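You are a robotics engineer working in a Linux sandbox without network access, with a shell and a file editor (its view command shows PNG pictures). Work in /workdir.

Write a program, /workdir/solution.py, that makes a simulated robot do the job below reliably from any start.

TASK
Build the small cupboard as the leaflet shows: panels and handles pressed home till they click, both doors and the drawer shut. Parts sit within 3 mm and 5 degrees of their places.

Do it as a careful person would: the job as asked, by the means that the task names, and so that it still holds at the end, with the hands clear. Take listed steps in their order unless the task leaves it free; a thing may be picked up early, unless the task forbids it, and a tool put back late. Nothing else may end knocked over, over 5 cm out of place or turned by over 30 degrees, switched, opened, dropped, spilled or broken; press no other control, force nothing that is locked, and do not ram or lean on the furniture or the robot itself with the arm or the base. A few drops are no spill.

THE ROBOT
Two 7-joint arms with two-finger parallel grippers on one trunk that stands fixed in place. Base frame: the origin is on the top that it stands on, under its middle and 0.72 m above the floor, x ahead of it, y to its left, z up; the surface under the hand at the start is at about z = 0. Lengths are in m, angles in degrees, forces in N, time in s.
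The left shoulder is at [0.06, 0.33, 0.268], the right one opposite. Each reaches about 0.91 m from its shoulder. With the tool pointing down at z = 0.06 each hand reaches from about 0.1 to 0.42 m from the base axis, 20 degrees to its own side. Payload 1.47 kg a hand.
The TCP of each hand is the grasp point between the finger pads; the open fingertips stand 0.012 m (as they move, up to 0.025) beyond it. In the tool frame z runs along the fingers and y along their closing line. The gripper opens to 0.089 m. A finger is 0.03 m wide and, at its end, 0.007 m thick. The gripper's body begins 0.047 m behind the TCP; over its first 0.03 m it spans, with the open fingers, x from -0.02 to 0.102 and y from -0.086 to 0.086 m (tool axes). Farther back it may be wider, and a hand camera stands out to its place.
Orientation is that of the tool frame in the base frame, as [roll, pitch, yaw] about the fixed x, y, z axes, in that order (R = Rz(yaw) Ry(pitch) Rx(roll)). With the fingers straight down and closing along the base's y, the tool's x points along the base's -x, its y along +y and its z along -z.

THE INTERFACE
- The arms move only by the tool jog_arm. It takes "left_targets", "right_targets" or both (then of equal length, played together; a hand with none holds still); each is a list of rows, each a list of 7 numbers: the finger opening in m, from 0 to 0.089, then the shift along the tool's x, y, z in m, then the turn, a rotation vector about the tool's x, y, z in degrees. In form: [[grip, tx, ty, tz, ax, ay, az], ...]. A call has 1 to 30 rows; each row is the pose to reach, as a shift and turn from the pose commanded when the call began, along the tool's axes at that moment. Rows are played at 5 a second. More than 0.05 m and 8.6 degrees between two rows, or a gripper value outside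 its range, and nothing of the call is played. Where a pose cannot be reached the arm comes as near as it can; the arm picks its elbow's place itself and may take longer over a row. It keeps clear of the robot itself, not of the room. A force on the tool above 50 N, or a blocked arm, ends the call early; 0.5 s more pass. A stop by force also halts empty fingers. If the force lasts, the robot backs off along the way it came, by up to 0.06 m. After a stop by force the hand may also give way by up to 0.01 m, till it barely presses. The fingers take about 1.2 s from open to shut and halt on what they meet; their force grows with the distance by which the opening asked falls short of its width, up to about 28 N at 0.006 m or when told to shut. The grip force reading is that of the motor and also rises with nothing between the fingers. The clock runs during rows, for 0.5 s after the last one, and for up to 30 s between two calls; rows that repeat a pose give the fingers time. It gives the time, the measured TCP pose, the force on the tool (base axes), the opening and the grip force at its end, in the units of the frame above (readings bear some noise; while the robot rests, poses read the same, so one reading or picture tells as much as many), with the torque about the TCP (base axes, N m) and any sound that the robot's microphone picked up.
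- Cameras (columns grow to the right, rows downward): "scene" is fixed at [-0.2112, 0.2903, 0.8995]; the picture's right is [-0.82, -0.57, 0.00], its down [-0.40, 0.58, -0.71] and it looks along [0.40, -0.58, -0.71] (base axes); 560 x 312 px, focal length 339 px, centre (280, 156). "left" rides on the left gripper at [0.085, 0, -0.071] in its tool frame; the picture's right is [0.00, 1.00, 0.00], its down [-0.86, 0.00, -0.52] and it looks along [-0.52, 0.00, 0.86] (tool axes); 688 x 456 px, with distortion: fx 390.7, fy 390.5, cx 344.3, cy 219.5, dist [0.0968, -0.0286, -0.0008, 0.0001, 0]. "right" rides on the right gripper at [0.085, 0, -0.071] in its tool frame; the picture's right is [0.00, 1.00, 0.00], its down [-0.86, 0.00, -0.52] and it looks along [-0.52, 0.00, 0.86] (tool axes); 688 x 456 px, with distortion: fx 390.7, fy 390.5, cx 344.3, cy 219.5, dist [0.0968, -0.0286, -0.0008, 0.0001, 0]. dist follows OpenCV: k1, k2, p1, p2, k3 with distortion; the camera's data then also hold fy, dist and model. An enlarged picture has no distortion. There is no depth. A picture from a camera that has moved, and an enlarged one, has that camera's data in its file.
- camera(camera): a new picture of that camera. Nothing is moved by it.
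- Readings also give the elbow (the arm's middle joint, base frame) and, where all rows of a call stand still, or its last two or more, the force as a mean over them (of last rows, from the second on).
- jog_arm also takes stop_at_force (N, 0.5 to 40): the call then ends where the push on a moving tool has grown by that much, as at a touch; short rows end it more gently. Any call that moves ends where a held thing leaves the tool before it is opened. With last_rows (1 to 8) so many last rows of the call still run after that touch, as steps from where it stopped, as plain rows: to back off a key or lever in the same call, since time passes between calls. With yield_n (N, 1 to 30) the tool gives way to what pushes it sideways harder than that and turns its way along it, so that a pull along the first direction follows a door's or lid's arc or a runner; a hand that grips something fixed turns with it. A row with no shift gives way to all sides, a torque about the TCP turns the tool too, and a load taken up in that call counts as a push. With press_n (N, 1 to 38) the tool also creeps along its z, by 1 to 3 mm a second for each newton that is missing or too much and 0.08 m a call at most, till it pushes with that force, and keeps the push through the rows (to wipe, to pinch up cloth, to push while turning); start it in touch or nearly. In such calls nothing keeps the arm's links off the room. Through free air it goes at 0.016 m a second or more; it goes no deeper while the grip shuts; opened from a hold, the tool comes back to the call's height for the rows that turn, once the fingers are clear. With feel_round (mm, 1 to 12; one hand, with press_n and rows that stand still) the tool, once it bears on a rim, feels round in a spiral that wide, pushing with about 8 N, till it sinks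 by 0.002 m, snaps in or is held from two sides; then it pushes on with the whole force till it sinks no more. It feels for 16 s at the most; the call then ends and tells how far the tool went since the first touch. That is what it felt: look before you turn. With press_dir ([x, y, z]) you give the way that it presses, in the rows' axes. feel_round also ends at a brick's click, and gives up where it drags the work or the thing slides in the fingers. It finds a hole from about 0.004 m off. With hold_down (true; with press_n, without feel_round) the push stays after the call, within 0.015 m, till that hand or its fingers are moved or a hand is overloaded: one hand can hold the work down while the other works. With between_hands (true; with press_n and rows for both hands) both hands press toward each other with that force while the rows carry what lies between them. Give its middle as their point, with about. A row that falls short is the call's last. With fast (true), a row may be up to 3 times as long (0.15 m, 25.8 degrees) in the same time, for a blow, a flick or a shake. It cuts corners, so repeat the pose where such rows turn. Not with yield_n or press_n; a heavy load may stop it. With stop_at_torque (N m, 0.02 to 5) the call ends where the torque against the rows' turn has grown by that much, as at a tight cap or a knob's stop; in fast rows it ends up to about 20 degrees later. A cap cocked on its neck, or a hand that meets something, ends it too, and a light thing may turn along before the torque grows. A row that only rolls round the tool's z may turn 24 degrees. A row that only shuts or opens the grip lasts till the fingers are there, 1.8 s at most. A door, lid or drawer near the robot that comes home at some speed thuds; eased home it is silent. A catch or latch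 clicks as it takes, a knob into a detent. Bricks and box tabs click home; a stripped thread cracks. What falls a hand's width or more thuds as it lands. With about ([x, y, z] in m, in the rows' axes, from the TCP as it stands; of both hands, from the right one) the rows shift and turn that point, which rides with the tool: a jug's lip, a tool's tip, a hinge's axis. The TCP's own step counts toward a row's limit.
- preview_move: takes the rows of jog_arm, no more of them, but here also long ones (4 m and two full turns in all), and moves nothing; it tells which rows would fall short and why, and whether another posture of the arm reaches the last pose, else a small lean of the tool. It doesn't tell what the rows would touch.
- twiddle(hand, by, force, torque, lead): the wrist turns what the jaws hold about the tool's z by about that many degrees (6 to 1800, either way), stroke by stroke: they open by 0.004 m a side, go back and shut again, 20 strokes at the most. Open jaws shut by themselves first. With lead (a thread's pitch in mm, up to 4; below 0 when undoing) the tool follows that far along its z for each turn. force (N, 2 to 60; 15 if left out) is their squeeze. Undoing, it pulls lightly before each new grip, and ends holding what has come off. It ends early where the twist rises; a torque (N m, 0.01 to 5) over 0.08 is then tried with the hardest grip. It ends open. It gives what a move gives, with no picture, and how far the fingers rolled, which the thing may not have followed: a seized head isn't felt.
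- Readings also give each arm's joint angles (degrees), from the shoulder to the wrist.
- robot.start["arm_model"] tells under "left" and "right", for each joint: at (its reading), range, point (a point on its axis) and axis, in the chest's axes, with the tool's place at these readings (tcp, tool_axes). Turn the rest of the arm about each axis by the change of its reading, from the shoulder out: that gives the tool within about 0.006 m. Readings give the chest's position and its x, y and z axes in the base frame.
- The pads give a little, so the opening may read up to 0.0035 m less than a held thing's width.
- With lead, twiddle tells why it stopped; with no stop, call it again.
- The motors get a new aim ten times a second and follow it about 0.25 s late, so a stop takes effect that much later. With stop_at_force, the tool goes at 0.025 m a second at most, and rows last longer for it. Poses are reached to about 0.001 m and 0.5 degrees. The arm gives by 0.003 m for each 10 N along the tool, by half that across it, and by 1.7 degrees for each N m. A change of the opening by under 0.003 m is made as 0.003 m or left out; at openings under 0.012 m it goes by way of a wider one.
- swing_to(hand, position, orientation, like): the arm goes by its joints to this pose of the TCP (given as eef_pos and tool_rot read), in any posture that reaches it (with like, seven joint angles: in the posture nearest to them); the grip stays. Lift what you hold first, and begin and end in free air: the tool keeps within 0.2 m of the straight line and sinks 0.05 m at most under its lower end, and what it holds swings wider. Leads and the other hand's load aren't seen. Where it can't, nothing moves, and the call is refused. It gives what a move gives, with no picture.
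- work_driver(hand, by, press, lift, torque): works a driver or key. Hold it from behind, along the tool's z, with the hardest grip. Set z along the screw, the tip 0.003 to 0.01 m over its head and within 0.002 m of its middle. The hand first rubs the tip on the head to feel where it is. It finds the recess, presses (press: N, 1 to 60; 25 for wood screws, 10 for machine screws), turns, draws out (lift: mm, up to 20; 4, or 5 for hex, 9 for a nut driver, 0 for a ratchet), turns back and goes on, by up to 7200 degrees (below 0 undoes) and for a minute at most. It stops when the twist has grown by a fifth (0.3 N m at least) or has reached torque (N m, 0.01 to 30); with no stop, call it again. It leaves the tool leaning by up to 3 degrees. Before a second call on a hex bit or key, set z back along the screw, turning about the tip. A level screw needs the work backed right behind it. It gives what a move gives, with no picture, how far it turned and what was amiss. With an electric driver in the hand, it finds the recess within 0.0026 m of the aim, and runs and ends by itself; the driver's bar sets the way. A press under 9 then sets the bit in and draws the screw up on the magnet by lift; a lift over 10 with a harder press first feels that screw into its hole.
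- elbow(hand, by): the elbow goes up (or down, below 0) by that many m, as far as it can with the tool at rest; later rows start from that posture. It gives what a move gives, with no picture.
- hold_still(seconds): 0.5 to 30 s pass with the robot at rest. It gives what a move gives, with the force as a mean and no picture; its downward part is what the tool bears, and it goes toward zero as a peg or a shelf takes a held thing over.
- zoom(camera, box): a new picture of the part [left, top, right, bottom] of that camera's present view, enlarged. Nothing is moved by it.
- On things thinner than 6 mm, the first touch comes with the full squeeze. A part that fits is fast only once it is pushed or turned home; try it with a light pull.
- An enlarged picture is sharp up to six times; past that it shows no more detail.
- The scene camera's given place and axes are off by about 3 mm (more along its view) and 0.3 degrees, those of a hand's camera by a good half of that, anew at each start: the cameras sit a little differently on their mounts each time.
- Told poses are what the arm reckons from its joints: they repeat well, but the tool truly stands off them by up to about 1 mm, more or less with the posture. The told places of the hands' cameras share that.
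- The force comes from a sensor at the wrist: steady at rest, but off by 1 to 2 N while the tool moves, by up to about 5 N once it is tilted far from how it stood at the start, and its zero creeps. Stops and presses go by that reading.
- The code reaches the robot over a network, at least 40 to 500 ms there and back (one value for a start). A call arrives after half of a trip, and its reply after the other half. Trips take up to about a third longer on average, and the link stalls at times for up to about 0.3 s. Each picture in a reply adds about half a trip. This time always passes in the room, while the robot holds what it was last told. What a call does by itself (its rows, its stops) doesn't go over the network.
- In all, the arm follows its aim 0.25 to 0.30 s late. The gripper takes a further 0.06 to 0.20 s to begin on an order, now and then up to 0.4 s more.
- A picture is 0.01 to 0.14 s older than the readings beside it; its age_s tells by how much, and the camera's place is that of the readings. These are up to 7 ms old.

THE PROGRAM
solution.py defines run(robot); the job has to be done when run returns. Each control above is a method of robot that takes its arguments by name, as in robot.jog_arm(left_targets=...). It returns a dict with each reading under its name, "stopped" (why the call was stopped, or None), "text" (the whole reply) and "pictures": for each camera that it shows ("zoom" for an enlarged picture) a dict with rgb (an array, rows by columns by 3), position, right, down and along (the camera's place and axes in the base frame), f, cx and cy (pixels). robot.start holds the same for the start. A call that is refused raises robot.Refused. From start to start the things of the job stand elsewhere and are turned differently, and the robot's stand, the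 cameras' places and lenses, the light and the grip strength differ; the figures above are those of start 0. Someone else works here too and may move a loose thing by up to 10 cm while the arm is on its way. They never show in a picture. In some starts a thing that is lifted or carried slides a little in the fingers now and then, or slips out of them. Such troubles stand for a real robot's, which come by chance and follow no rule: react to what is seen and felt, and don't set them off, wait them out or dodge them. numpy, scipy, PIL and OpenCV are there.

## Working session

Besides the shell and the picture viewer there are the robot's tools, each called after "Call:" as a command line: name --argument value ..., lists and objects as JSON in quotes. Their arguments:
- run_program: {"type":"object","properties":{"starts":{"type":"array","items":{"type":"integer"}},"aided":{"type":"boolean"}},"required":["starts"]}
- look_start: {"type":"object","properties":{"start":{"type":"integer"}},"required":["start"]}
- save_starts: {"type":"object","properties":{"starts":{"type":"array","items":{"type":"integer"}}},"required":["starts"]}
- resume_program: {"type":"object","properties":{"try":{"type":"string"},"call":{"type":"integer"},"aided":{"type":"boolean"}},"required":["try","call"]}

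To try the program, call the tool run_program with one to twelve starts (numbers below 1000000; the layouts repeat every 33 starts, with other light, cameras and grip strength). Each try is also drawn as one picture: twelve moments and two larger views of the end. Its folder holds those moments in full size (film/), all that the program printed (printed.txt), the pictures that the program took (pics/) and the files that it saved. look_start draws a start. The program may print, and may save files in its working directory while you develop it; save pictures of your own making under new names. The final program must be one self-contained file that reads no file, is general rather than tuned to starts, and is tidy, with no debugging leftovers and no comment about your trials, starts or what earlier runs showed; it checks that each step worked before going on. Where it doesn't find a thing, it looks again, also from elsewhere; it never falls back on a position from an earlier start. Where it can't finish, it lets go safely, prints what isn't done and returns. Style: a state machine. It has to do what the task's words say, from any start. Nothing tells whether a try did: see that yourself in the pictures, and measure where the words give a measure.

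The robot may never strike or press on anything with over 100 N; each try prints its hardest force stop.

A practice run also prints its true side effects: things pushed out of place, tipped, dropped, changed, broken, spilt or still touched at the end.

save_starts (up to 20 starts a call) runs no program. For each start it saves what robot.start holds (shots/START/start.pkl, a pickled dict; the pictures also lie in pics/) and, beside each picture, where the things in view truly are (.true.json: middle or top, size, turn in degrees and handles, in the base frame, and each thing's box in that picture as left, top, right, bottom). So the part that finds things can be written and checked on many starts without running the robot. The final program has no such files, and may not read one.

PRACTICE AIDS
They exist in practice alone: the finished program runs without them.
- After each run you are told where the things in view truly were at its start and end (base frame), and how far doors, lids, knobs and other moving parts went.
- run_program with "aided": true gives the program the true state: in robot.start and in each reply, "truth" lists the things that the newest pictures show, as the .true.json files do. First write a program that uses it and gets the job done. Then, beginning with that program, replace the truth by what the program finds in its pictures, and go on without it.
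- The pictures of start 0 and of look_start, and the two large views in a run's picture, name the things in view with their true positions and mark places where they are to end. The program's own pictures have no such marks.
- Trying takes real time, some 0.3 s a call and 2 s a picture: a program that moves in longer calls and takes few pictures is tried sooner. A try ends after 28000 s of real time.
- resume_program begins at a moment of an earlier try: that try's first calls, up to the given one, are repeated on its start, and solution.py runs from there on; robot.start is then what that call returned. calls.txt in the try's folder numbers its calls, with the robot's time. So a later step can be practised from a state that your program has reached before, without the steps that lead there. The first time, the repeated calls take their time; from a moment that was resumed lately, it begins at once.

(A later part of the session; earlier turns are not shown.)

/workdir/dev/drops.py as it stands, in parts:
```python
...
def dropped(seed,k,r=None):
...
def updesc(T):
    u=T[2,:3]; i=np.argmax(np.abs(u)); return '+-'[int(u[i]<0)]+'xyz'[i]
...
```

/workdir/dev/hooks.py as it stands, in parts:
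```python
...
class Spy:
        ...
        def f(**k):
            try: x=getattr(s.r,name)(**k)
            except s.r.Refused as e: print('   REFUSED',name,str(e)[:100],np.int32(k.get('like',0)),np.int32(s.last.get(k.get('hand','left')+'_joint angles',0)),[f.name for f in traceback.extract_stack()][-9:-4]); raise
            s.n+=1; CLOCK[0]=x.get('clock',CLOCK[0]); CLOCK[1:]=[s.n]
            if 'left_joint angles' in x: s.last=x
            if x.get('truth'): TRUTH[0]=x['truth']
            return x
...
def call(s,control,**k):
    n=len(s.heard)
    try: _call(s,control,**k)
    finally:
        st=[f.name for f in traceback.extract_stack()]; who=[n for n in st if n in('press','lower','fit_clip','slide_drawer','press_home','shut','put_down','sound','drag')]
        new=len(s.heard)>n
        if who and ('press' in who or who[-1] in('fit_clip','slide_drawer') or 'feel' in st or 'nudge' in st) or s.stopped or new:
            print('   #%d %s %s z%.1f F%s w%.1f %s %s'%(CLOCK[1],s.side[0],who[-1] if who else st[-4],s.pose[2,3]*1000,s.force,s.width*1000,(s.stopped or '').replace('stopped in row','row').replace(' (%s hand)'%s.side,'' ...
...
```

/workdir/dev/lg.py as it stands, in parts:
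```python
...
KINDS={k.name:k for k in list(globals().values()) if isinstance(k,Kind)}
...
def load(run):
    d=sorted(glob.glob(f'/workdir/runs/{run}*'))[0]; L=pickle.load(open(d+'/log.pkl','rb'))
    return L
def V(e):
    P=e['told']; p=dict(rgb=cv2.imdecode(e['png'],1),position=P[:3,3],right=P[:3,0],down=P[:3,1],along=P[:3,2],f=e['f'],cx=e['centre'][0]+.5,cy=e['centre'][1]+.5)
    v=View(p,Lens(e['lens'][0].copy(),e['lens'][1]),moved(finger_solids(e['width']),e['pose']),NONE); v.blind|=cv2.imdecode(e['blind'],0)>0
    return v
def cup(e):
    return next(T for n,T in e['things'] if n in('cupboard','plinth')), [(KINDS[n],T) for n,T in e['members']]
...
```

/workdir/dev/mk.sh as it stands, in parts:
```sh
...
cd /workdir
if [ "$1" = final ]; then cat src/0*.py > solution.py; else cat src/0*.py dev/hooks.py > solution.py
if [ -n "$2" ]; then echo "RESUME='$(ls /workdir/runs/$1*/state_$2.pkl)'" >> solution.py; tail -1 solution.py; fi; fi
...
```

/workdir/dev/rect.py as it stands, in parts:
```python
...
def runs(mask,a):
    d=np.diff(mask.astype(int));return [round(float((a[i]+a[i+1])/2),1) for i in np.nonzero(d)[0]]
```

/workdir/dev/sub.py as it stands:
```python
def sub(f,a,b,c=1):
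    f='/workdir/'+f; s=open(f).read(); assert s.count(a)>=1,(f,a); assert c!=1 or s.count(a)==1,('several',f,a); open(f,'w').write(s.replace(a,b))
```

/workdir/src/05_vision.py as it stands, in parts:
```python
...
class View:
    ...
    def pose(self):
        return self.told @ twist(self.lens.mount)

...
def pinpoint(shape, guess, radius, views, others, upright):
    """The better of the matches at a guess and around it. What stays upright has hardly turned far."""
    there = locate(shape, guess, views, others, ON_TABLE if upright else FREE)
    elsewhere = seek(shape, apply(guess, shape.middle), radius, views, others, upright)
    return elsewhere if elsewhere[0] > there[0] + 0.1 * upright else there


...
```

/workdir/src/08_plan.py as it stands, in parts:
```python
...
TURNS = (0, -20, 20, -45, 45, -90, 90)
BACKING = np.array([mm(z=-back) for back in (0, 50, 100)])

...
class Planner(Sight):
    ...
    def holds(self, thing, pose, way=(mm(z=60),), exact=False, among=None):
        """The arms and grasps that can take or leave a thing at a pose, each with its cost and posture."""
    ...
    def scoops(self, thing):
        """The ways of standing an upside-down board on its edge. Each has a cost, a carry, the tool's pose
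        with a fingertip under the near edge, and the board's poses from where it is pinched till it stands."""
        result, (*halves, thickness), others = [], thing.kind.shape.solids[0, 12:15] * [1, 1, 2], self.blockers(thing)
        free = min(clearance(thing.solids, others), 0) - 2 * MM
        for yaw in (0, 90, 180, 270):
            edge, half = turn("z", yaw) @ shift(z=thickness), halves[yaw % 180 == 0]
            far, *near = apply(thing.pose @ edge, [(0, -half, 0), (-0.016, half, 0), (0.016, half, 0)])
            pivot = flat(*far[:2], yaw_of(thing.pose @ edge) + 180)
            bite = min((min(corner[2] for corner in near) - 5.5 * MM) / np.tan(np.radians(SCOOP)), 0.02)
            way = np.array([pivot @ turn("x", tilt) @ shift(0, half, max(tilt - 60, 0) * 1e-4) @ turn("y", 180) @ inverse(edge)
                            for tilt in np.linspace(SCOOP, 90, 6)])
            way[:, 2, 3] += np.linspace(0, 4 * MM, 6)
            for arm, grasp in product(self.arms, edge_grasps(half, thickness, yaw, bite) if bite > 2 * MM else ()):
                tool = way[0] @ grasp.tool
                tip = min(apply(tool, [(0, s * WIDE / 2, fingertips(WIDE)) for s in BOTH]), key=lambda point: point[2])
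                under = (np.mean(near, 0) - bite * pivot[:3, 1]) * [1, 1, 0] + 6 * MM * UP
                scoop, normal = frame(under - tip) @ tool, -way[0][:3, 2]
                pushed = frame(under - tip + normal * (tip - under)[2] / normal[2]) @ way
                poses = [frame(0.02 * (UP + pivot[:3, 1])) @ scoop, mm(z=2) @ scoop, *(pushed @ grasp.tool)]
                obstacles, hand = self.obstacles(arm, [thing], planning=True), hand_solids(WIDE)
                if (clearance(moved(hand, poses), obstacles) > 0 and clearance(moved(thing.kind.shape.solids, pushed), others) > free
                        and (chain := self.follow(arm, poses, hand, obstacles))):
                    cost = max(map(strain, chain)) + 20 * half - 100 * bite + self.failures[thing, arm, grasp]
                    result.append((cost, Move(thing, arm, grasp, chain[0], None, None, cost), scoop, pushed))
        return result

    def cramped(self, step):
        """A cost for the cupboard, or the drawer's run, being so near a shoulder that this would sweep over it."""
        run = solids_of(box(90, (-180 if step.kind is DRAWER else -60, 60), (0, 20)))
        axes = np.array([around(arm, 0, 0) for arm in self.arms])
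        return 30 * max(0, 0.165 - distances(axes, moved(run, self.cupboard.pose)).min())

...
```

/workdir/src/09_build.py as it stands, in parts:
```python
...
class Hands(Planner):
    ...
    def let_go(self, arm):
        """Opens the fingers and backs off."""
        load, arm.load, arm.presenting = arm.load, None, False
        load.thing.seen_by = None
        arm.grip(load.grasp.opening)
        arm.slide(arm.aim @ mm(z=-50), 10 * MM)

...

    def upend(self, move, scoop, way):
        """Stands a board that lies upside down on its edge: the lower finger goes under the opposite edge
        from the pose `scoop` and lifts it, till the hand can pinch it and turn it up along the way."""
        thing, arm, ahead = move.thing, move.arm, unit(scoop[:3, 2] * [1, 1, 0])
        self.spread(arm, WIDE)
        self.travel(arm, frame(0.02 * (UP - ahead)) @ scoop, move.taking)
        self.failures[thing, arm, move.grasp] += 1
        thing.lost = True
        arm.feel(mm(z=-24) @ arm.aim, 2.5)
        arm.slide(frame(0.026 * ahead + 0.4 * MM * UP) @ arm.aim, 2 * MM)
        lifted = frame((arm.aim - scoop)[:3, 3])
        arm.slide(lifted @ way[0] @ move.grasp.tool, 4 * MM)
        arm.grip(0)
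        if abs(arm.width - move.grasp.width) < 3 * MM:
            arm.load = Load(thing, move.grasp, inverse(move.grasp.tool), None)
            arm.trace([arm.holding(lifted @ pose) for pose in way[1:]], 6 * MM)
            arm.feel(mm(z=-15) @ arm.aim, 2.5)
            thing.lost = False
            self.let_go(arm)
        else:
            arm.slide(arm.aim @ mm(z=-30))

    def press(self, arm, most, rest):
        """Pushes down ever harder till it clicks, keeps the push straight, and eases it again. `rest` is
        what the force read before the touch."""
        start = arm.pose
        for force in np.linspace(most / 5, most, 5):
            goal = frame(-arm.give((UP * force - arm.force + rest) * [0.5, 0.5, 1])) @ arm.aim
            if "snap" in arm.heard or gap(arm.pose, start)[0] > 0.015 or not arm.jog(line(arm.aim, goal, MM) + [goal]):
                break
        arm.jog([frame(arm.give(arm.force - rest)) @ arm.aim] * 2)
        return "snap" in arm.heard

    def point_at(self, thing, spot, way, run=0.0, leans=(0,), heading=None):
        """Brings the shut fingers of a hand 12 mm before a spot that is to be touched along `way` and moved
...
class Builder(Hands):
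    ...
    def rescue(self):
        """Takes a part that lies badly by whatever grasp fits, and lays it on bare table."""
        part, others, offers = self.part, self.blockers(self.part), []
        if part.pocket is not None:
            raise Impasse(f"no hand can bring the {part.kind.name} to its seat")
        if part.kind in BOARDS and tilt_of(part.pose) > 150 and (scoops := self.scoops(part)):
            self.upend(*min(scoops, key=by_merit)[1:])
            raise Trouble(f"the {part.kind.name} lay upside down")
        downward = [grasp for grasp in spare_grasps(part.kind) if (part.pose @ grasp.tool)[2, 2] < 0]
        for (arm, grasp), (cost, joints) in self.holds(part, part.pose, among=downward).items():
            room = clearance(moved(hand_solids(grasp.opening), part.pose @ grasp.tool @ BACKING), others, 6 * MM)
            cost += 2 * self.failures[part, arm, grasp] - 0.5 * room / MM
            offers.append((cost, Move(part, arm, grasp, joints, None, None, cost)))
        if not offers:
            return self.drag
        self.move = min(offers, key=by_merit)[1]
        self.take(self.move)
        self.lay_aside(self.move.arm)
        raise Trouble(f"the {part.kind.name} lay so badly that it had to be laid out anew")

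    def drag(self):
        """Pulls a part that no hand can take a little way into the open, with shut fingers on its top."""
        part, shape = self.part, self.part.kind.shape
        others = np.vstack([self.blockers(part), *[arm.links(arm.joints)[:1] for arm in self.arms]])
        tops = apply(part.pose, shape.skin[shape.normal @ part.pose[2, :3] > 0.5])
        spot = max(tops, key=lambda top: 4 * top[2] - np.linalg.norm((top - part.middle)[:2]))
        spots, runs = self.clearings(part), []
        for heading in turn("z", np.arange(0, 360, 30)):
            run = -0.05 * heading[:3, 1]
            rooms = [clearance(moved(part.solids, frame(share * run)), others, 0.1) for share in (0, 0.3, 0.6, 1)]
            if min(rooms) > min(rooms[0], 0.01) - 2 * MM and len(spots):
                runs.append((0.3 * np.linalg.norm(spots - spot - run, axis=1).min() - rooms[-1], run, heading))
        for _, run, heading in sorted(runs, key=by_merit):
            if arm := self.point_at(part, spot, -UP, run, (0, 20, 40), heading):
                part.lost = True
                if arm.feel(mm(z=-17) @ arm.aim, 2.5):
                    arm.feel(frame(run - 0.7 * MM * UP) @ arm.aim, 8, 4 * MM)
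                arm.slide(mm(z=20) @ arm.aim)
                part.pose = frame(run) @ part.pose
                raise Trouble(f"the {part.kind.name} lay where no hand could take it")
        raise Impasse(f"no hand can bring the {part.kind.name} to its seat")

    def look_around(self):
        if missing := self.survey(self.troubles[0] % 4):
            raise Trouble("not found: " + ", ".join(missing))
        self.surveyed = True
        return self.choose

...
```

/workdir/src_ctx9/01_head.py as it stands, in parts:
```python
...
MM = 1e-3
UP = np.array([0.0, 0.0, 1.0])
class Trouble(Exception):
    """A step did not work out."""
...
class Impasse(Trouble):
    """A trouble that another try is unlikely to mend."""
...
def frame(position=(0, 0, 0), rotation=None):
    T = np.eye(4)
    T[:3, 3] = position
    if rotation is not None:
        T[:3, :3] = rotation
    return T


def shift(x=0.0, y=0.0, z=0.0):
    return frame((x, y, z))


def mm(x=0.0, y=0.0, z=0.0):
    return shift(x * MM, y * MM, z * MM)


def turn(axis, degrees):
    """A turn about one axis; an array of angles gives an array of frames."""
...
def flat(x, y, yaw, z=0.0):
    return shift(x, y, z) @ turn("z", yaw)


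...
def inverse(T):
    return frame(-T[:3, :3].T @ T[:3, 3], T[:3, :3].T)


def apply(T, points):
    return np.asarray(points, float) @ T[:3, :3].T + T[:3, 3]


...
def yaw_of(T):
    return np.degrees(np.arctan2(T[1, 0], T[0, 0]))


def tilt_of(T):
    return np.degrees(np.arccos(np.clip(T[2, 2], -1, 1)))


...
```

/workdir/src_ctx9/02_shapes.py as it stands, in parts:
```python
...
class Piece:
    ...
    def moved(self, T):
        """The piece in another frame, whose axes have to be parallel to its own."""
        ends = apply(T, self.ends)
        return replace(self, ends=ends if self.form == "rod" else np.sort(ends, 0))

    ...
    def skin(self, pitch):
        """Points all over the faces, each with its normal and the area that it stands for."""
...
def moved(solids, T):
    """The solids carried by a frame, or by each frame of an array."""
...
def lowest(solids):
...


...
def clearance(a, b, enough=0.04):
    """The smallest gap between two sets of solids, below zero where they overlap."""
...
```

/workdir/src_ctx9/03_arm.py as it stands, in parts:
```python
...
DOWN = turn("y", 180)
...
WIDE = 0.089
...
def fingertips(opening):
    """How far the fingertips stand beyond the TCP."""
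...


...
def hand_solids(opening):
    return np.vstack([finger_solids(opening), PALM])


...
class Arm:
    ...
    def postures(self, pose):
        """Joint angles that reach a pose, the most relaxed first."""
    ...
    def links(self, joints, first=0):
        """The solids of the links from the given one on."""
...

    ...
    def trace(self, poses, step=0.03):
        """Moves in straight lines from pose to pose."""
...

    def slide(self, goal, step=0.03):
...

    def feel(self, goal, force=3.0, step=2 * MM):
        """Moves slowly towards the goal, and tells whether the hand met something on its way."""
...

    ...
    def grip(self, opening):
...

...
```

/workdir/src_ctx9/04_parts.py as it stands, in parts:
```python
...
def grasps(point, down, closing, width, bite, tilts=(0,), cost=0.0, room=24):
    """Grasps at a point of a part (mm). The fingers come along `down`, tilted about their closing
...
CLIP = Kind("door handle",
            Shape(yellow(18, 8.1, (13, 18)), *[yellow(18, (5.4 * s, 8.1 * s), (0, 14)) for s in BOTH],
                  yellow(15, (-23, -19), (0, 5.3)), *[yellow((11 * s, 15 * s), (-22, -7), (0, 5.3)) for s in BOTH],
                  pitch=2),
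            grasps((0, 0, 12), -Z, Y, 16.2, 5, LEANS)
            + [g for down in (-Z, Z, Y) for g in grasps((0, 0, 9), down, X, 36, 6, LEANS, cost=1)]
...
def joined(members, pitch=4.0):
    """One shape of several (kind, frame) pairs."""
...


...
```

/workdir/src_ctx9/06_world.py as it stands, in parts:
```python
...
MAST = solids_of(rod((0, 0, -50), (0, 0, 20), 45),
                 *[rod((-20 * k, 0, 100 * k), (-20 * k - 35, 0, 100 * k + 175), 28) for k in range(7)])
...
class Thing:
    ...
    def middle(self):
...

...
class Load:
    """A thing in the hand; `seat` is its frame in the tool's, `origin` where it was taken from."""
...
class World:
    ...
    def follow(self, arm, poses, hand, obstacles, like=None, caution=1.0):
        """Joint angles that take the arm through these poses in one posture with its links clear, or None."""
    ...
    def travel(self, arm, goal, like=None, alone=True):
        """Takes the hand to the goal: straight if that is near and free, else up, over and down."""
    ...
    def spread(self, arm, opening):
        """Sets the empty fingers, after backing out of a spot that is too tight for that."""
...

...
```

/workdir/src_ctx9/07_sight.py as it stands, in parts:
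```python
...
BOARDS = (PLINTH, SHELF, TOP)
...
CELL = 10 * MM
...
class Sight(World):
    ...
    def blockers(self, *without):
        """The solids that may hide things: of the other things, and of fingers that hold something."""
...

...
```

```bash
cd /workdir && cp src_ctx9/08_plan.py src/08_plan.py && cat > /tmp/e5.py <<'E'
exec(open('/workdir/dev/sub.py').read())
s=open('/workdir/src/09_build.py').read()
a=s.index('    def upend(self'); b=s.index('    def press(self, arm, most')
s=s[:a]+s[b:]
open('/workdir/src/09_build.py','w').write(s)
sub('src/09_build.py','''        if part.kind in BOARDS and tilt_of(part.pose) > 150 and (scoops := self.scoops(part)):
            self.upend(*min(scoops, key=by_merit)[1:])
            raise Trouble(f"the {part.kind.name} lay upside down")
''','''        if part.kind in BOARDS and tilt_of(part.pose) > 150 and any(self.scoops(part)):
            return self.upend
''')
sub('src/09_build.py','''    def drag(self):''','''    def upend(self):
        """Stands a board that lies upside down on its far edge: one finger goes under the near edge and lifts
        it, till the hand can pinch the board and turn it up."""
        part = self.part
        _, arm, yaw, grasp, joints, (hover, under, *way) = min(self.scoops(part), key=by_merit)
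        self.failures[part, arm, yaw] += 1
        self.spread(arm, WIDE)
        self.travel(arm, hover, joints)
        part.lost = True
        arm.feel(shift(z=-lowest(moved(arm.hand(), hover)) - 4 * MM) @ hover, 2.5)
        level = shift(z=lowest(moved(arm.hand(), arm.pose)))
        arm.trace([level @ shift(z=(under - hover)[2, 3]) @ hover, level @ under, level @ way[0]], 2.5 * MM)
        arm.grip(0)
        if abs(arm.width - grasp.width) > 3 * MM:
            arm.slide(arm.aim @ mm(z=-30))
            raise Trouble(f"the fingers missed the {part.kind.name}")
        arm.load = Load(part, grasp, inverse(grasp.tool), None)
        arm.trace(way, 6 * MM)
        arm.feel(mm(z=-25) @ arm.aim, 2.5)
        self.let_go(arm)
        raise Trouble(f"the {part.kind.name} lay upside down")

    def drag(self):''')
sub('src/08_plan.py','''    def cramped(self, step):''','''    def scoops(self, board):
        """The ways of standing an upside-down board on its edge, each with its cost, arm, side, grasp, first
        posture and poses of the tool: before the near edge, under it, at the pinch, and on up."""
        solids, others, hand = board.kind.shape.solids, self.blockers(board), hand_solids(WIDE)
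        *halves, thickness = solids[0, 12:15] * [1, 1, 2]
        for yaw in (0, 90, 180, 270):
            face, half = turn("z", yaw) @ shift(z=thickness), halves[yaw % 180 == 0]
            far, *near = apply(board.pose @ face, [(0, -half, 0), (-0.016, half, 0), (0.016, half, 0)])
            pivot, edge = flat(*far[:2], yaw_of(board.pose @ face) + 180), np.r_[np.mean(near, 0)[:2], np.min(near, 0)[2]]
            bite = min((edge[2] - 5.7 * MM) / np.sin(np.radians(SCOOP)), 0.02)
            way = pivot @ turn("x", np.linspace(SCOOP, 90, 6)) @ shift(y=half) @ DOWN @ inverse(face)
            way[:, 2, 3] += np.linspace(0, 4 * MM, 6)
            pinches = grasps(apply(face, (0, half, -thickness / 2)) / MM, -face[:3, 1], Z, thickness / MM, bite / MM)
            for arm, grasp in product(self.arms, pinches if bite > 2.5 * MM else ()):
                pinch, lift = way[0] @ grasp.tool, -way[0][:3, 2]
                touching = pinch[:3, 3] - lift * WIDE / 2 + pinch[:3, 2] * (fingertips(WIDE) - bite)
                under = frame(edge - touching - 4 * MM * pivot[:3, 1]) @ pinch
                pushed = frame((under - pinch)[:3, 3] - lift * (under - pinch)[2, 3] / lift[2]) @ way
                poses = [frame((bite + 0.012) * pivot[:3, 1] + 0.015 * UP) @ under, under, *(pushed @ grasp.tool)]
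                obstacles = self.obstacles(arm, [board], planning=True)
                if (clearance(moved(hand, mm(z=MM) @ poses), obstacles) > -0.5 * MM
                        and clearance(moved(solids, pushed), others) > min(clearance(board.solids, others), 0) - 2 * MM
                        and (chain := self.follow(arm, poses, hand, obstacles))):
                    cost = max(map(strain, chain)) + 20 * half - 100 * bite + self.failures[board, arm, yaw]
                    yield cost, arm, yaw, grasp, chain[0], poses

    def cramped(self, step):''')
sub('src/08_plan.py','''BACKING =''','''SCOOP = 40           # the slope at which a fingertip can touch the table
BACKING =''')
sub('src/08_plan.py','mm(z=MM) @ poses','poses')
E
python /tmp/e5.py; cat > dev/t42.py <<'E'
# upend feasibility
exec(open('/workdir/dev/drops.py').read().rsplit("if __name__",1)[0])
for k,r in((7,5),(11,3)):
  for i in range(int(sys.argv[1])):
    s,W,st,th,j=dropped(i,k,r); o=sorted(W.scoops(th),key=by_merit)
    print(k,i,'L%d'%s,updesc(th.pose),'t%.0f at %.2f,%.2f gap%.0f'%(tilt_of(th.pose),*th.middle[:2],1000*clearance(th.solids,W.blockers(th))),' '.join('%s%d:%.1f'%(x[1].side[0],x[2],x[0]) for x in o))
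    if o and i==0:
        for P in o[0][-1]: print('   ',np.round(P[:3,3]*1000,1),round(tilt_of(P)),round(1000*lowest(moved(hand_solids(WIDE),P)),1))
E
python -W ignore dev/t42.py 20
cat > dev/t43.py <<'E'
exec(open('/workdir/dev/lg.py').read().split("if __name__")[0])
L=load('034_start253'); views=[V(L[i]) for i in (33,34,35)]; e=L[35]
others=np.vstack([MAST]+[moved((joined(cup(e)[1]) if n=='cupboard' else KINDS[n].shape).solids,T) for n,T in e['things'] if n!='door handle'])
q,T=pinpoint(CLIP.shape,shift(.5,.1,.1),.25,views,others,False); print(q,T[:3,3],tilt_of(T))
E
python -W ignore dev/t43.py
```

```text
7 0 L26 -z t180 at 0.26,-0.15 gap4 r0:1.8
    [ 307.5 -124.6   62.5] 130 15.1
    [ 294.  -132.3   47.5] 130 0.1
    [ 256.1 -153.8   99.5] 130 52.1
    [ 239.7 -163.1  116.4] 140 74.1
    [ 221.2 -173.6  129.8] 150 93.6
    [ 201.  -185.   139.2] 160 110.4
    [ 179.8 -197.   144.6] 170 123.8
    [ 158.3 -209.2  145.6] 180 133.6
7 1 L25 -z t180 at 0.21,-0.03 gap17 l90:1.6 l90:1.6 r90:2.3
7 2 L20 -z t180 at 0.23,-0.44 gap38 
7 3 L17 -z t180 at 0.23,-0.26 gap40 r180:1.6
7 4 L28 -z t180 at 0.16,-0.15 gap40 
7 5 L27 -z t180 at 0.22,-0.50 gap14 r180:1.7
7 6 L26 -z t180 at 0.26,-0.28 gap40 
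7 7 L2 -z t180 at 0.21,-0.19 gap40 
7 8 L24 -z t180 at 0.25,-0.20 gap11 l180:1.4
7 9 L21 -z t180 at 0.31,-0.28 gap40 r180:1.5 r180:1.7 r0:1.7
7 10 L15 -z t180 at 0.24,-0.40 gap26 
7 11 L23 -z t180 at 0.16,-0.46 gap40 
7 12 L2 -z t180 at 0.21,-0.14 gap40 r90:2.1 r270:2.1 r90:2.3
7 13 L21 -z t180 at 0.25,-0.27 gap40 
7 14 L2 -z t180 at 0.29,-0.19 gap7 r180:1.6 r180:1.7
7 15 L20 -z t180 at 0.23,-0.44 gap40 
7 16 L27 -z t180 at 0.25,-0.58 gap40 r180:1.3 r180:1.4
7 17 L6 -z t180 at 0.19,-0.46 gap40 
7 18 L11 -z t180 at 0.31,-0.69 gap5 r180:1.1 r180:2.2
7 19 L2 -z t180 at 0.16,-0.18 gap40 r90:2.0
11 0 L4 -z t162 at 0.38,-0.10 gap40 r180:-0.6
    [377.8 -49.4  80.5] 130 33.2
    [376.7 -81.4  65.5] 130 18.2
    [376.2 -98.3  85.7] 130 38.3
    [ 375.6 -114.6  101.1] 140 58.8
    [ 375.  -133.1  113.4] 150 77.2
    [ 374.4 -153.4  122.3] 160 93.4
    [ 373.7 -174.7  127.5] 170 106.8
    [ 372.9 -196.5  129. ] 180 117.0
11 1 L1 -z t162 at 0.37,-0.47 gap30 
11 2 L17 -z t162 at 0.45,-0.35 gap9 
11 3 L15 -z t162 at 0.43,-0.46 gap8 
11 4 L27 -z t162 at 0.46,-0.30 gap15 r270:0.9 r90:4.0
11 5 L11 -z t162 at 0.39,-0.56 gap38 r180:-0.5 r270:0.7 r270:0.7
11 6 L32 -z t162 at 0.37,-0.03 gap40 l270:0.8 l90:1.0
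11 7 L31 -z t162 at 0.29,0.02 gap10 l270:0.8 l90:1.4 r270:1.5
11 8 L11 -z t162 at 0.37,-0.47 gap22 r90:1.3 r90:3.9
11 9 L30 -z t162 at 0.39,0.14 gap6 
11 10 L12 -z t162 at 0.35,-0.31 gap40 r180:0.1 r180:0.1
11 11 L17 -z t162 at 0.49,-0.46 gap9 r270:0.8 r270:0.9
11 12 L24 -z t162 at 0.42,-0.03 gap40 r90:0.9 r270:0.9 l90:2.7 r270:3.8
11 13 L23 -z t162 at 0.37,-0.54 gap40 
11 14 L5 -z t162 at 0.44,-0.29 gap40 r180:0.3 r180:0.3
11 15 L5 -z t162 at 0.49,-0.32 gap40 r180:-0.7 r180:-0.7 r90:0.9 r270:0.9 r270:3.8
11 16 L7 -z t162 at 0.39,-0.04 gap9 
11 17 L11 -z t162 at 0.27,-0.41 gap13 
11 18 L14 -z t162 at 0.44,-0.21 gap40 l180:-0.5 r180:0.2 r180:0.2 l180:0.4
11 19 L14 -z t162 at 0.39,-0.09 gap13 r270:0.7 l90:0.8 l270:1.0 r90:2.7
0.7215147008719267 [0.56 0.22 0.01] 83.76426051583182
```

```bash
cd /workdir && cat > dev/t42.py <<'E'
# upend feasibility
exec(open('/workdir/dev/drops.py').read().rsplit("if __name__",1)[0])
import inspect,textwrap
src=open('/workdir/src/08_plan.py').read(); a=src.index('    def scoops'); src=textwrap.dedent(src[a:src.index('    def cramped')])
src=src.replace("            if (clearance(moved(hand, poses)","            WHY.append('%s%d:%s%s%s'%(arm.side[0],yaw,'H' if clearance(moved(hand, poses), obstacles) <= -0.5 * MM else '','B' if clearance(moved(solids, pushed), others) <= min(clearance(board.solids, others), 0) - 2 * MM else '','' if self.follow(arm, poses, hand, obstacles) else 'k' if all(len(arm.postures(p)) for p in poses) else 'K'))\n            if (clearance(moved(hand, poses)")
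exec(src)
for k,r in((7,5),(11,3)):
  for i in range(int(sys.argv[1])):
    WHY=[]; s,W,st,th,j=dropped(i,k,r); o=sorted(scoops(W,th),key=by_merit)
    if not o: print(k,i,'L%d'%s,'at %.2f,%.2f gap%.0f'%(*th.middle[:2],1000*clearance(th.solids,W.blockers(th))),' '.join(w for w in WHY if 'K' not in w))
E
python -W ignore dev/t42.py 20
```

```text
7 2 L20 at 0.23,-0.44 gap38 r0:Hk r0:k r90:Bk r90:Bk r180:Bk r180:Bk r270:Hk r270:Hk
7 4 L28 at 0.16,-0.15 gap40 l0:k l0:k r0:k r0:k l90:Hk l90:Hk r90:k r90:k l180:Hk l180:H r180:H r180:Hk
7 6 L26 at 0.26,-0.28 gap40 r0:k r0:k r90:HBk r90:HBk r180:k r180:k r270:Bk r270:B
7 7 L2 at 0.21,-0.19 gap40 r0:Bk r0:Bk l90:H l90:k r90:k r90:k l180:Hk l180:Hk r180:k r180:k l270:k l270:Hk r270:k r270:k
7 10 L15 at 0.24,-0.40 gap26 r0:B r0:Bk r180:Hk r180:Hk
7 11 L23 at 0.16,-0.46 gap40 r90:Bk r90:Bk r270:Hk r270:Hk
7 13 L21 at 0.25,-0.27 gap40 r0:Bk r0:Bk r90:Bk r90:Bk r180:k r180:k r270:Hk r270:H
7 15 L20 at 0.23,-0.44 gap40 r0:Hk r0:Hk r90:Hk r90:Hk r180:Bk r180:Bk r270:Bk r270:Bk
7 17 L6 at 0.19,-0.46 gap40 r0:k r0:k r180:k r180:k r270:k r270:k
11 1 L1 at 0.37,-0.47 gap30 r90:Hk r90:Hk r180:Hk r180:Hk r270:B r270:B
11 2 L17 at 0.45,-0.35 gap9 r90:Hk r90:Hk r180:HBk r180:HBk r270:HB r270:HBk
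11 3 L15 at 0.43,-0.46 gap8 r90:Hk r90:Hk r180:H r180:H r270:HB r270:HBk
11 9 L30 at 0.39,0.14 gap6 l90:B l90:HB l180:Hk l180:Hk r180:Hk r180:Hk l270:H l270:H
11 13 L23 at 0.37,-0.54 gap40 r90:B r90:B r180:Hk r180:Hk r270:k r270:Hk
11 16 L7 at 0.39,-0.04 gap9 r90:Hk r90:Hk l180:B l180:HB r180:B r180:HB l270:HB l270:HBk r270:HBk r270:HB
11 17 L11 at 0.27,-0.41 gap13 r180:Hk r180:Hk r270:Hk r270:k
```

```bash
cd /workdir && cat > /tmp/e6.py <<'E'
exec(open('/workdir/dev/sub.py').read())
s=open('/workdir/src/09_build.py').read()
a=s.index('    def drag(self'); b=s.index('    def look_around')
s=s[:a]+'''    def drag(self):
        """Pulls a part that no hand can take to where one can, with shut fingers on its top."""
        part, shape = self.part, self.part.kind.shape
        tops = apply(part.pose, shape.skin[shape.normal @ part.pose[2, :3] > 0.5])
        spot = max(tops, key=lambda top: 2.5 * top[2] - np.linalg.norm((top - part.middle)[:2]))
        for _, run, heading in sorted(self.runs(part), key=by_merit):
            if arm := self.point_at(part, spot, -UP, run, (0, 20, 40), heading):
                part.lost = True
                if arm.feel(mm(z=-17) @ arm.aim, 2.5):
                    arm.slide(mm(z=-1.8) @ arm.aim)
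                    arm.feel(frame(run) @ arm.aim, 12, 4 * MM)
                arm.slide(mm(z=20) @ arm.aim)
                part.pose = frame(run) @ part.pose
                raise Trouble(f"the {part.kind.name} lay where no hand could take it")
        raise Impasse(f"no hand can bring the {part.kind.name} to its seat")

'''+s[b:]
open('/workdir/src/09_build.py','w').write(s)
sub('src/09_build.py','if part.kind in BOARDS and tilt_of(part.pose) > 150 and any(self.scoops(part)):','if any(self.scoops(part)):')
sub('src/08_plan.py','''        for yaw in (0, 90, 180, 270):
            face''','''        for yaw in (0, 90, 180, 270) if board.kind in BOARDS and tilt_of(board.pose) > 150 else ():
            face''')
sub('src/08_plan.py','''    def cramped(self, step):''','''    def runs(self, thing):
        """The free ways along which a part can be dragged, each with its cost and heading. The best ones end
        where a hand can take it."""
        start, solids, (grid, bare) = thing.pose, thing.solids, self.bare
        others = np.vstack([self.blockers(thing), *[arm.links(arm.joints)[:1] for arm in self.arms]])
        for heading, length in product(turn("z", np.arange(0, 360, 30)), (0.04, 0.08, 0.13)):
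            run = -length * heading[:3, 1]
            rooms = [clearance(moved(solids, frame(share * run)), others, 0.1) for share in np.linspace(0, 1, 6)]
            ahead = np.linalg.norm(grid[..., :2] - (thing.middle + run)[:2], axis=2) < 0.06
            if min(rooms) > min(rooms[0], 0.01) - 2 * MM and bare[ahead].sum() > 0.7 * np.pi * (0.06 / CELL) ** 2:
                thing.pose = frame(run) @ start
                ways = len(self.holds(thing, thing.pose)) + len(list(self.scoops(thing)))
                thing.pose = start
                yield 0.3 * length - rooms[-1] + 1 / (1 + 3 * min(ways, 4)), run, heading

    def cramped(self, step):''')
E
python /tmp/e6.py; sed -n 1,30p dev/t13.py | cut -c1-220; cat > dev/t42.py <<'E'
# upend feasibility with drags
exec(open('/workdir/dev/drops.py').read().rsplit("if __name__",1)[0])
k,r=((7,5),(11,3))[int(sys.argv[2])]
for i in range(int(sys.argv[1])):
    s,W,st,th,j=dropped(i,k,r); t=time.time()
    if not any(W.scoops(th)):
        R=sorted(W.runs(th),key=by_merit)
        print(k,i,'L%d'%s,'at %.2f,%.2f gap%.0f'%(*th.middle[:2],1000*clearance(th.solids,W.blockers(th))),len(R),' '.join('%.2f(%.0f)'%(c,1000*np.linalg.norm(run)) for c,run,h in R[:5]),'%.0fs'%(time.time()-t))
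E
export OMP_NUM_THREADS=1 OPENBLAS_NUM_THREADS=1; (python -W ignore dev/t42.py 20 0 > /tmp/a.txt 2>&1 & python -W ignore dev/t42.py 20 1 > /tmp/b.txt 2>&1; wait); cat /tmp/a.txt /tmp/b.txt
```

```text
# offline feasibility of all steps on all layouts
exec(open('/workdir/dev/dv.py').read())
from layouts import truth
import os
def alltruth(s):
    T={}
    for t in truth(s): T[(t['name'],tuple(t['centre']))]=t
    for d in glob.glob('/workdir/runs/01[45]_*'):
        if int(d.split('start')[1])%33==s:
            for x in pickle.load(open(d+'/survey.pkl','rb')):
                for t in x[3] or []: T.setdefault((t['name'],tuple(t['centre'])),t)
    return list(T.values())
def world_of(s):
    W=Planner(FakeRobot(s)); W.floor=.15; TT=alltruth(s); names={'small cupboard plinth':PLINTH,'small cupboard shelf':SHELF,'small cupboard top':TOP,'small drawer':DRAWER,'door handle':CLIP,'carrying handle':HANDLE,'pac
    for t in TT:
        k=names.get(t['name'])
        if k is None: continue
        T=tpose(t)
        if k is DRAWER: T=T@mm(0,-42.4)
        if k is CLIP: T=T@mm(0,7.5)
        if k is HANDLE: T=T@mm(0,20,10.25)@turn('x',97.2)
        if k is LEAFLET: T=T@mm(0,-96)@LEAFLET_REST
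        if any(o.kind is k and gap(o.pose,T)[0]<.01 for o in W.things) or sum(o.kind is k for o in W.things)>(k is CLIP): continue
        W.things.append(Thing(k,T))
    g=lambda k:next((t for t in W.things if t.kind is k),None)
    if g(INSERT) is None:
        a,b=[np.array(next(t for t in TT if t['name']==n)['centre']) for n in('tall back panel','low back panel')]; u=unit((a-b)[:2])
        W.things.append(Thing(INSERT,flat(*(a[:2]-.11*u),np.degrees(np.arctan2(u[1],u[0]))-90)))
    W.insert,W.cupboard=g(INSERT),g(PLINTH)
    if W.insert is None or W.cupboard is None: return None
7 2 L20 at 0.23,-0.44 gap38 18 0.06(80) 0.09(130) 0.11(80) 0.16(130) 0.19(40) 2s
7 4 L28 at 0.16,-0.15 gap40 17 0.24(40) 0.25(40) 0.25(80) 0.95(40) 0.96(80) 2s
7 6 L26 at 0.26,-0.28 gap40 17 0.11(40) 0.15(80) 0.23(40) 0.24(80) 0.97(40) 2s
7 7 L2 at 0.21,-0.19 gap40 20 0.07(40) 0.08(130) 0.08(40) 0.09(80) 0.10(40) 4s
7 10 L15 at 0.24,-0.40 gap26 12 0.13(130) 0.14(80) 0.96(40) 0.97(40) 0.98(130) 2s
7 11 L23 at 0.16,-0.46 gap40 19 0.03(130) 0.07(40) 0.07(80) 0.07(80) 0.11(130) 3s
7 13 L21 at 0.25,-0.27 gap40 17 0.05(130) 0.09(130) 0.09(130) 0.12(80) 0.16(80) 3s
7 15 L20 at 0.23,-0.44 gap40 16 0.11(130) 0.13(40) 0.15(130) 0.16(80) 0.22(80) 2s
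7 17 L6 at 0.19,-0.46 gap40 18 0.05(130) 0.06(80) 0.08(80) 0.08(80) 0.09(40) 2s
11 1 L1 at 0.37,-0.47 gap30 20 0.10(80) 0.12(130) 0.12(80) 0.14(80) 0.95(40) 1s
11 2 L17 at 0.45,-0.35 gap9 5 0.13(40) 0.13(40) 0.23(40) 0.25(80) 1.00(40) 0s
11 3 L15 at 0.43,-0.46 gap8 16 0.02(130) 0.05(130) 0.08(80) 0.09(80) 0.09(80) 1s
11 9 L30 at 0.39,0.14 gap6 11 0.07(80) 0.07(130) 0.08(130) 0.10(80) 0.12(40) 1s
11 13 L23 at 0.37,-0.54 gap40 26 0.01(40) 0.03(80) 0.03(40) 0.04(40) 0.04(80) 3s
11 16 L7 at 0.39,-0.04 gap9 13 0.02(130) 0.04(130) 0.04(80) 0.07(130) 0.11(40) 1s
11 17 L11 at 0.27,-0.41 gap13 15 0.11(130) 0.94(80) 0.94(130) 0.94(130) 0.95(80) 1s
```

```bash
cd /workdir && python - <<'E'
exec(open('/workdir/dev/sub.py').read())
sub('src/08_plan.py','pinches if bite > 2.5 * MM else ()','pinches if bite > 2.5 * MM and far[2] < 0.02 else ()')
sub('dev/hooks.py',"'put_down','sound','drag')","'put_down','sound','drag','upend')")
sub('dev/hooks.py',"who[-1] in('fit_clip','slide_drawer')","who[-1] in('fit_clip','slide_drawer','upend','drag')")
E
ls runs/034_start255/state_* | tr '\n' ' '; dev/mk.sh 034_start255 311; echo "STOP={0:8}" >> solution.py
```

```text
runs/034_start255/state_110.pkl runs/034_start255/state_114.pkl runs/034_start255/state_138.pkl runs/034_start255/state_141.pkl runs/034_start255/state_164.pkl runs/034_start255/state_168.pkl runs/034_start255/state_190.pkl runs/034_start255/state_194.pkl runs/034_start255/state_221.pkl runs/034_start255/state_224.pkl runs/034_start255/state_232.pkl runs/034_start255/state_260.pkl runs/034_start255/state_263.pkl runs/034_start255/state_272.pkl runs/034_start255/state_284.pkl runs/034_start255/state_309.pkl runs/034_start255/state_311.pkl runs/034_start255/state_318.pkl runs/034_start255/state_33.pkl runs/034_start255/state_339.pkl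 runs/034_start255/state_348.pkl runs/034_start255/state_355.pkl runs/034_start255/state_375.pkl runs/034_start255/state_384.pkl runs/034_start255/state_391.pkl runs/034_start255/state_412.pkl runs/034_start255/state_421.pkl runs/034_start255/state_428.pkl runs/034_start255/state_448.pkl runs/034_start255/state_457.pkl runs/034_start255/state_464.pkl runs/034_start255/state_485.pkl runs/034_start255/state_494.pkl runs/034_start255/state_502.pkl runs/034_start255/state_522.pkl runs/034_start255/state_531.pkl runs/034_start255/state_539.pkl runs/034_start255/state_559.pkl runs/034_start255/state_568.pkl runs/034_start255/state_575.pkl runs/034_start255/state_59.pkl runs/034_start255/state_595.pkl runs/034_start255/state_604.pkl runs/034_start255/state_611.pkl runs/034_start255/state_631.pkl runs/034_start255/state_640.pkl runs/034_start255/state_647.pkl runs/034_start255/state_667.pkl runs/034_start255/state_676.pkl runs/034_start255/state_82.pkl runs/034_start255/state_85.pkl RESUME='/workdir/runs/034_start255/state_311.pkl'
2664 solution.py
```

Call:
resume_program --try "034_start255" --call 311 --aided true

```text
start 255: the program ran to its end; ended at 917 s after 127 calls; force stops 0; side effects: none; picture: runs/035_start255/film.png
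truly, at the start (base frame, m): small cupboard plinth middle [0.169, 0.01, 0.014], turned 18.0 degrees; left small pink door middle [0.328, 0.372, 0.065], turned -65.0 degrees; right small pink door middle [0.379, 0.26, 0.065], turned -65.0 degrees; small drawer middle [0.574, -0.391, 0.027], turned -101.0 degrees; tall back panel middle [0.454, 0.362, 0.066], turned -65.0 degrees; tall side panel middle [0.378, 0.395, 0.066], turned -155.0 degrees; tall side panel middle [0.429, 0.282, 0.066], turned -155.0 degrees; door handle middle [0.336, -0.378, 0.009], turned -7.0 degrees; small cupboard shelf middle [0.25, -0.241, 0.015], turned -86.0 degrees; low back panel middle [0.304, 0.293, 0.044], turned -65.0 degrees; low side panel middle [0.279, 0.214, 0.044], turned -155.0 degrees; small cupboard top middle [0.436, -0.113, 0.016], turned -132.0 degrees; carrying handle middle [0.272, -0.461, 0.008], turned 89.0 degrees; packing insert middle [0.354, 0.316, 0.014], turned -65.0 degrees; small cupboard leaflet middle [0.667, -0.022, 0.133], turned -92.0 degrees
truly, at the end (base frame, m): small cupboard plinth middle [0.17, 0.012, 0.014], turned 18.0 degrees; left small pink door middle [0.145, -0.051, 0.071], turned 18.0 degrees; right small pink door middle [0.227, -0.025, 0.071], turned 17.0 degrees; small drawer middle [0.574, -0.391, 0.027], turned -101.0 degrees; tall back panel middle [0.155, 0.062, 0.072], turned 18.0 degrees; tall side panel middle [0.248, 0.037, 0.072], turned -163.0 degrees; tall side panel middle [0.092, -0.013, 0.072], turned -162.0 degrees; small cupboard shelf middle [0.17, 0.012, 0.137], turned 18.0 degrees; low back panel middle [0.304, 0.293, 0.044], turned -65.0 degrees; low side panel middle [0.228, 0.327, 0.044], turned -155.0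 degrees; low side panel middle [0.28, 0.214, 0.044], turned -155.0 degrees; small cupboard top middle [0.436, -0.113, 0.016], turned -132.0 degrees; carrying handle middle [0.272, -0.461, 0.008], turned 89.0 degrees
in 1 troubles 2 Not done: low back, low side, low side, top, carrying handle, drawer calls 438 clock 917 real 436 cpu 43 views 17
```

```bash
cd /workdir && cut -c1-180 runs/035_start255/out.txt
```

```text
#311 t0 NOPLAN here 0
   #312 l drag z294.1 F[-0.2  0.2 -0.3] w0.0  
   #313 l drag z191.2 F[-0.2  0.7  0. ] w0.0  
   #314 l drag z66.0 F[-0.5  0.7  0.1] w0.0  
   #315 l drag z66.3 F[-0.5  0.6  0.2] w0.0  
   #316 l drag z54.1 F[-0.4  0.6  0.6] w0.0 row 8: F 
   #317 l drag z54.1 F[-1.   2.7  4.4] w0.0  
   #318 l drag z54.3 F[-2.   1.9  4.5] w0.0  
   #319 l drag z72.4 F[-0.4  0.7  0. ] w0.0  
Trouble: the shelf lay where no hand could take it.
  v2 pinpoint shelf [-2.   1.6  0.5] [0.2 0.1 0.1] q0.90
  v2 seek shelf 223.5 -213.7 29.5 y-153.1 t179.8 q0.90
  v5 pinpoint shelf [-0.2  0.7 -0.6] [ 0.4  0.  -0. ] q0.93
  v5 seek shelf 223.4 -213.0 30.2 y26.9 t179.7 q0.93
  v5 lying shelf 223.4 -213.1 30.0 y26.9 t180.0 q0.93
  confirm shelf True 223.4 -213.1 30.0 y26.9 t180.0 False err [1.2 0.7] -0.1 tilt 180/180
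  v6 l observe cupboard [0.2 0.  0. ] [0.  0.  0.1] q0.86 err [1.2 0.3] -0.6 
  v6 check cupboard [-0.4  0.1  0.1] [0. 0. 0.] q0.75
  v6 check cupboard [-0.   0.3 -0.2] [ 0.   0.  -0.3] q0.84
   truth: cup [1.1 0.7] -0.6 | door hand [-25.8 -60.  112. ] y0 t0 | door hand [ 25.8 -59.9 112. ] y-1 t0
#348 t706 NOPLAN here 0
   #349 l upend z295.9 F[-0.3  0.6  0.4] w88.8  
   #350 l upend z297.8 F[0.  0.5 0.2] w88.8  
   #351 l upend z299.0 F[-0.3  0.8  0.1] w88.8  
   #352 l upend z299.8 F[-0.1  0.6  0.4] w88.8  
   #353 r upend z233.5 F[-0.1  0.  -0.6] w88.8  
   #354 r upend z212.8 F[ 0.1 -0.3 -0.5] w88.8  
   #355 r upend z62.3 F[ 0.  -0.5 -0.5] w88.8  
   #356 r upend z47.5 F[ 0.1 -0.4 -0.2] w88.8 row 10: F 
   #357 r upend z88.3 F[ 0.4 -0.7 -1.2] w88.8  
   #358 r upend z99.8 F[-0.4 -0.7 -1.2] w88.8  
   #359 r upend z99.5 F[ 0.1 -0.6 -1. ] w20.7  
   #360 r upend z145.5 F[ 0.4 -0.1 -1.7] w20.7  
   #361 r upend z142.3 F[ 0.2  0.4 -1.6] w20.7 row 4: F 
   #362 r upend z142.0 F[ 0.1  0.1 -0.5] w45.5  
   #363 r upend z192.2 F[ 0.1  0.1 -0.7] w45.5  
Trouble: the shelf lay upside down.
  v9 pinpoint shelf [-0.7 -1.5  1.1] [ 0.1 -0.2  0.1] q0.90
  v9 seek shelf 163.7 -94.6 59.2 y26.4 t90.4 q0.90
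  v12 pinpoint shelf [ 0.2 -0.2 -0.3] [-0.2  0.2  0. ] q0.84
  v12 seek shelf 163.8 -94.3 59.1 y26.6 t90.2 q0.84
  v12 lying shelf 163.9 -94.3 60.0 y26.7 t90.0 q0.85
  confirm shelf True 163.9 -94.3 60.0 y26.7 t90.0 False err [ 0.6 -0. ] -0.3 tilt 90/90
  v13 l observe cupboard [-0.2 -0.   0. ] [0. 0. 0.] q0.74 err [1.  0.3] -0.6 
  v13 check cupboard [-0.2  0.  -0.1] [0.  0.  0.7] q0.45
  v13 check cupboard [-0.1  0.5 -0.3] [ 0.   0.  -0.4] q0.76
   truth: cup [0.9 0.6] -0.6 | door hand [-25.8 -60.  112. ] y0 t0 | door hand [ 25.8 -59.9 112. ] y-1 t0
#385 t807 PLAN shelf right g0 cost 1.2 final True q [ -67   51   45  157   26   57 -158] -> [ 72 -16   0 144   0  52 -35]
  v14 r observe cupboard [ 0.2 -1.4  0. ] [0.  0.  0.2] q0.75 err [ 1.2 -1.2] -0.4 
#393 t828 PLAN shelf right g0 cost 1.0 final True q [ -67   51   45  157   26   57 -158] -> [ 71 -16   0 144   0  52 -35]
  v15 r observe shelf [ 0.4  0.  -0.1] [0.  0.2 0. ] q1.00 err [1.1 0. ] -0.1 tilt 90/90 
   #411 r sound z184.3 F[ 0.3  0.1 -1.7] w11.8  
   #412 r sound z179.2 F[ 0.2  0.2 -1.7] w11.8 row 5: F 
      sounded 0.9 applied 0.0
   #417 r lower z178.8 F[ 0.  -0.2  0.2] w11.8 row 6: F 
      h8.5 (0.0 0.0)
   #420 r lower z178.7 F[ 0.  -0.3  0.3] w11.8 row 5: F 
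      h8.4 (0.0 -1.6)
   #422 r lower z177.2 F[-0.1  0.1 -1.7] w11.8 row 6: F 
      h6.9 (0.0 1.6)
   #424 r lower z172.2 F[ 0.6  1.2 -0.2] w11.8 row 8: F 
      h1.9 (-1.8 0.0)
   #425 r press z172.0 F[1.8 2.5 4.5] w11.8  
   #426 r press z171.9 F[-0.3  2.2 14.6] w11.8  
   #427 r press z171.8 F[-0.3  0.2 22.4] w11.8  
   #428 r press z170.8 F[ 1.2  2.  27.6] w11.8  snap
   #429 r press z170.8 F[ 0.1 -1.   2.6] w11.8  
The shelf is in.
  v16 r observe cupboard [-0.4 -0.2  0. ] [ 0.   0.  -0.1] q0.99 err [ 1.2 -0.4] -0.5 
   truth: cup [ 1.2 -0. ] -0.5 | shelf [ -0.   0. 137.] y0 t0
Not done: low back, low side, low side, top, carrying handle, drawer
END calls 438 clock 917 real 436 cpu 43 views 17
```

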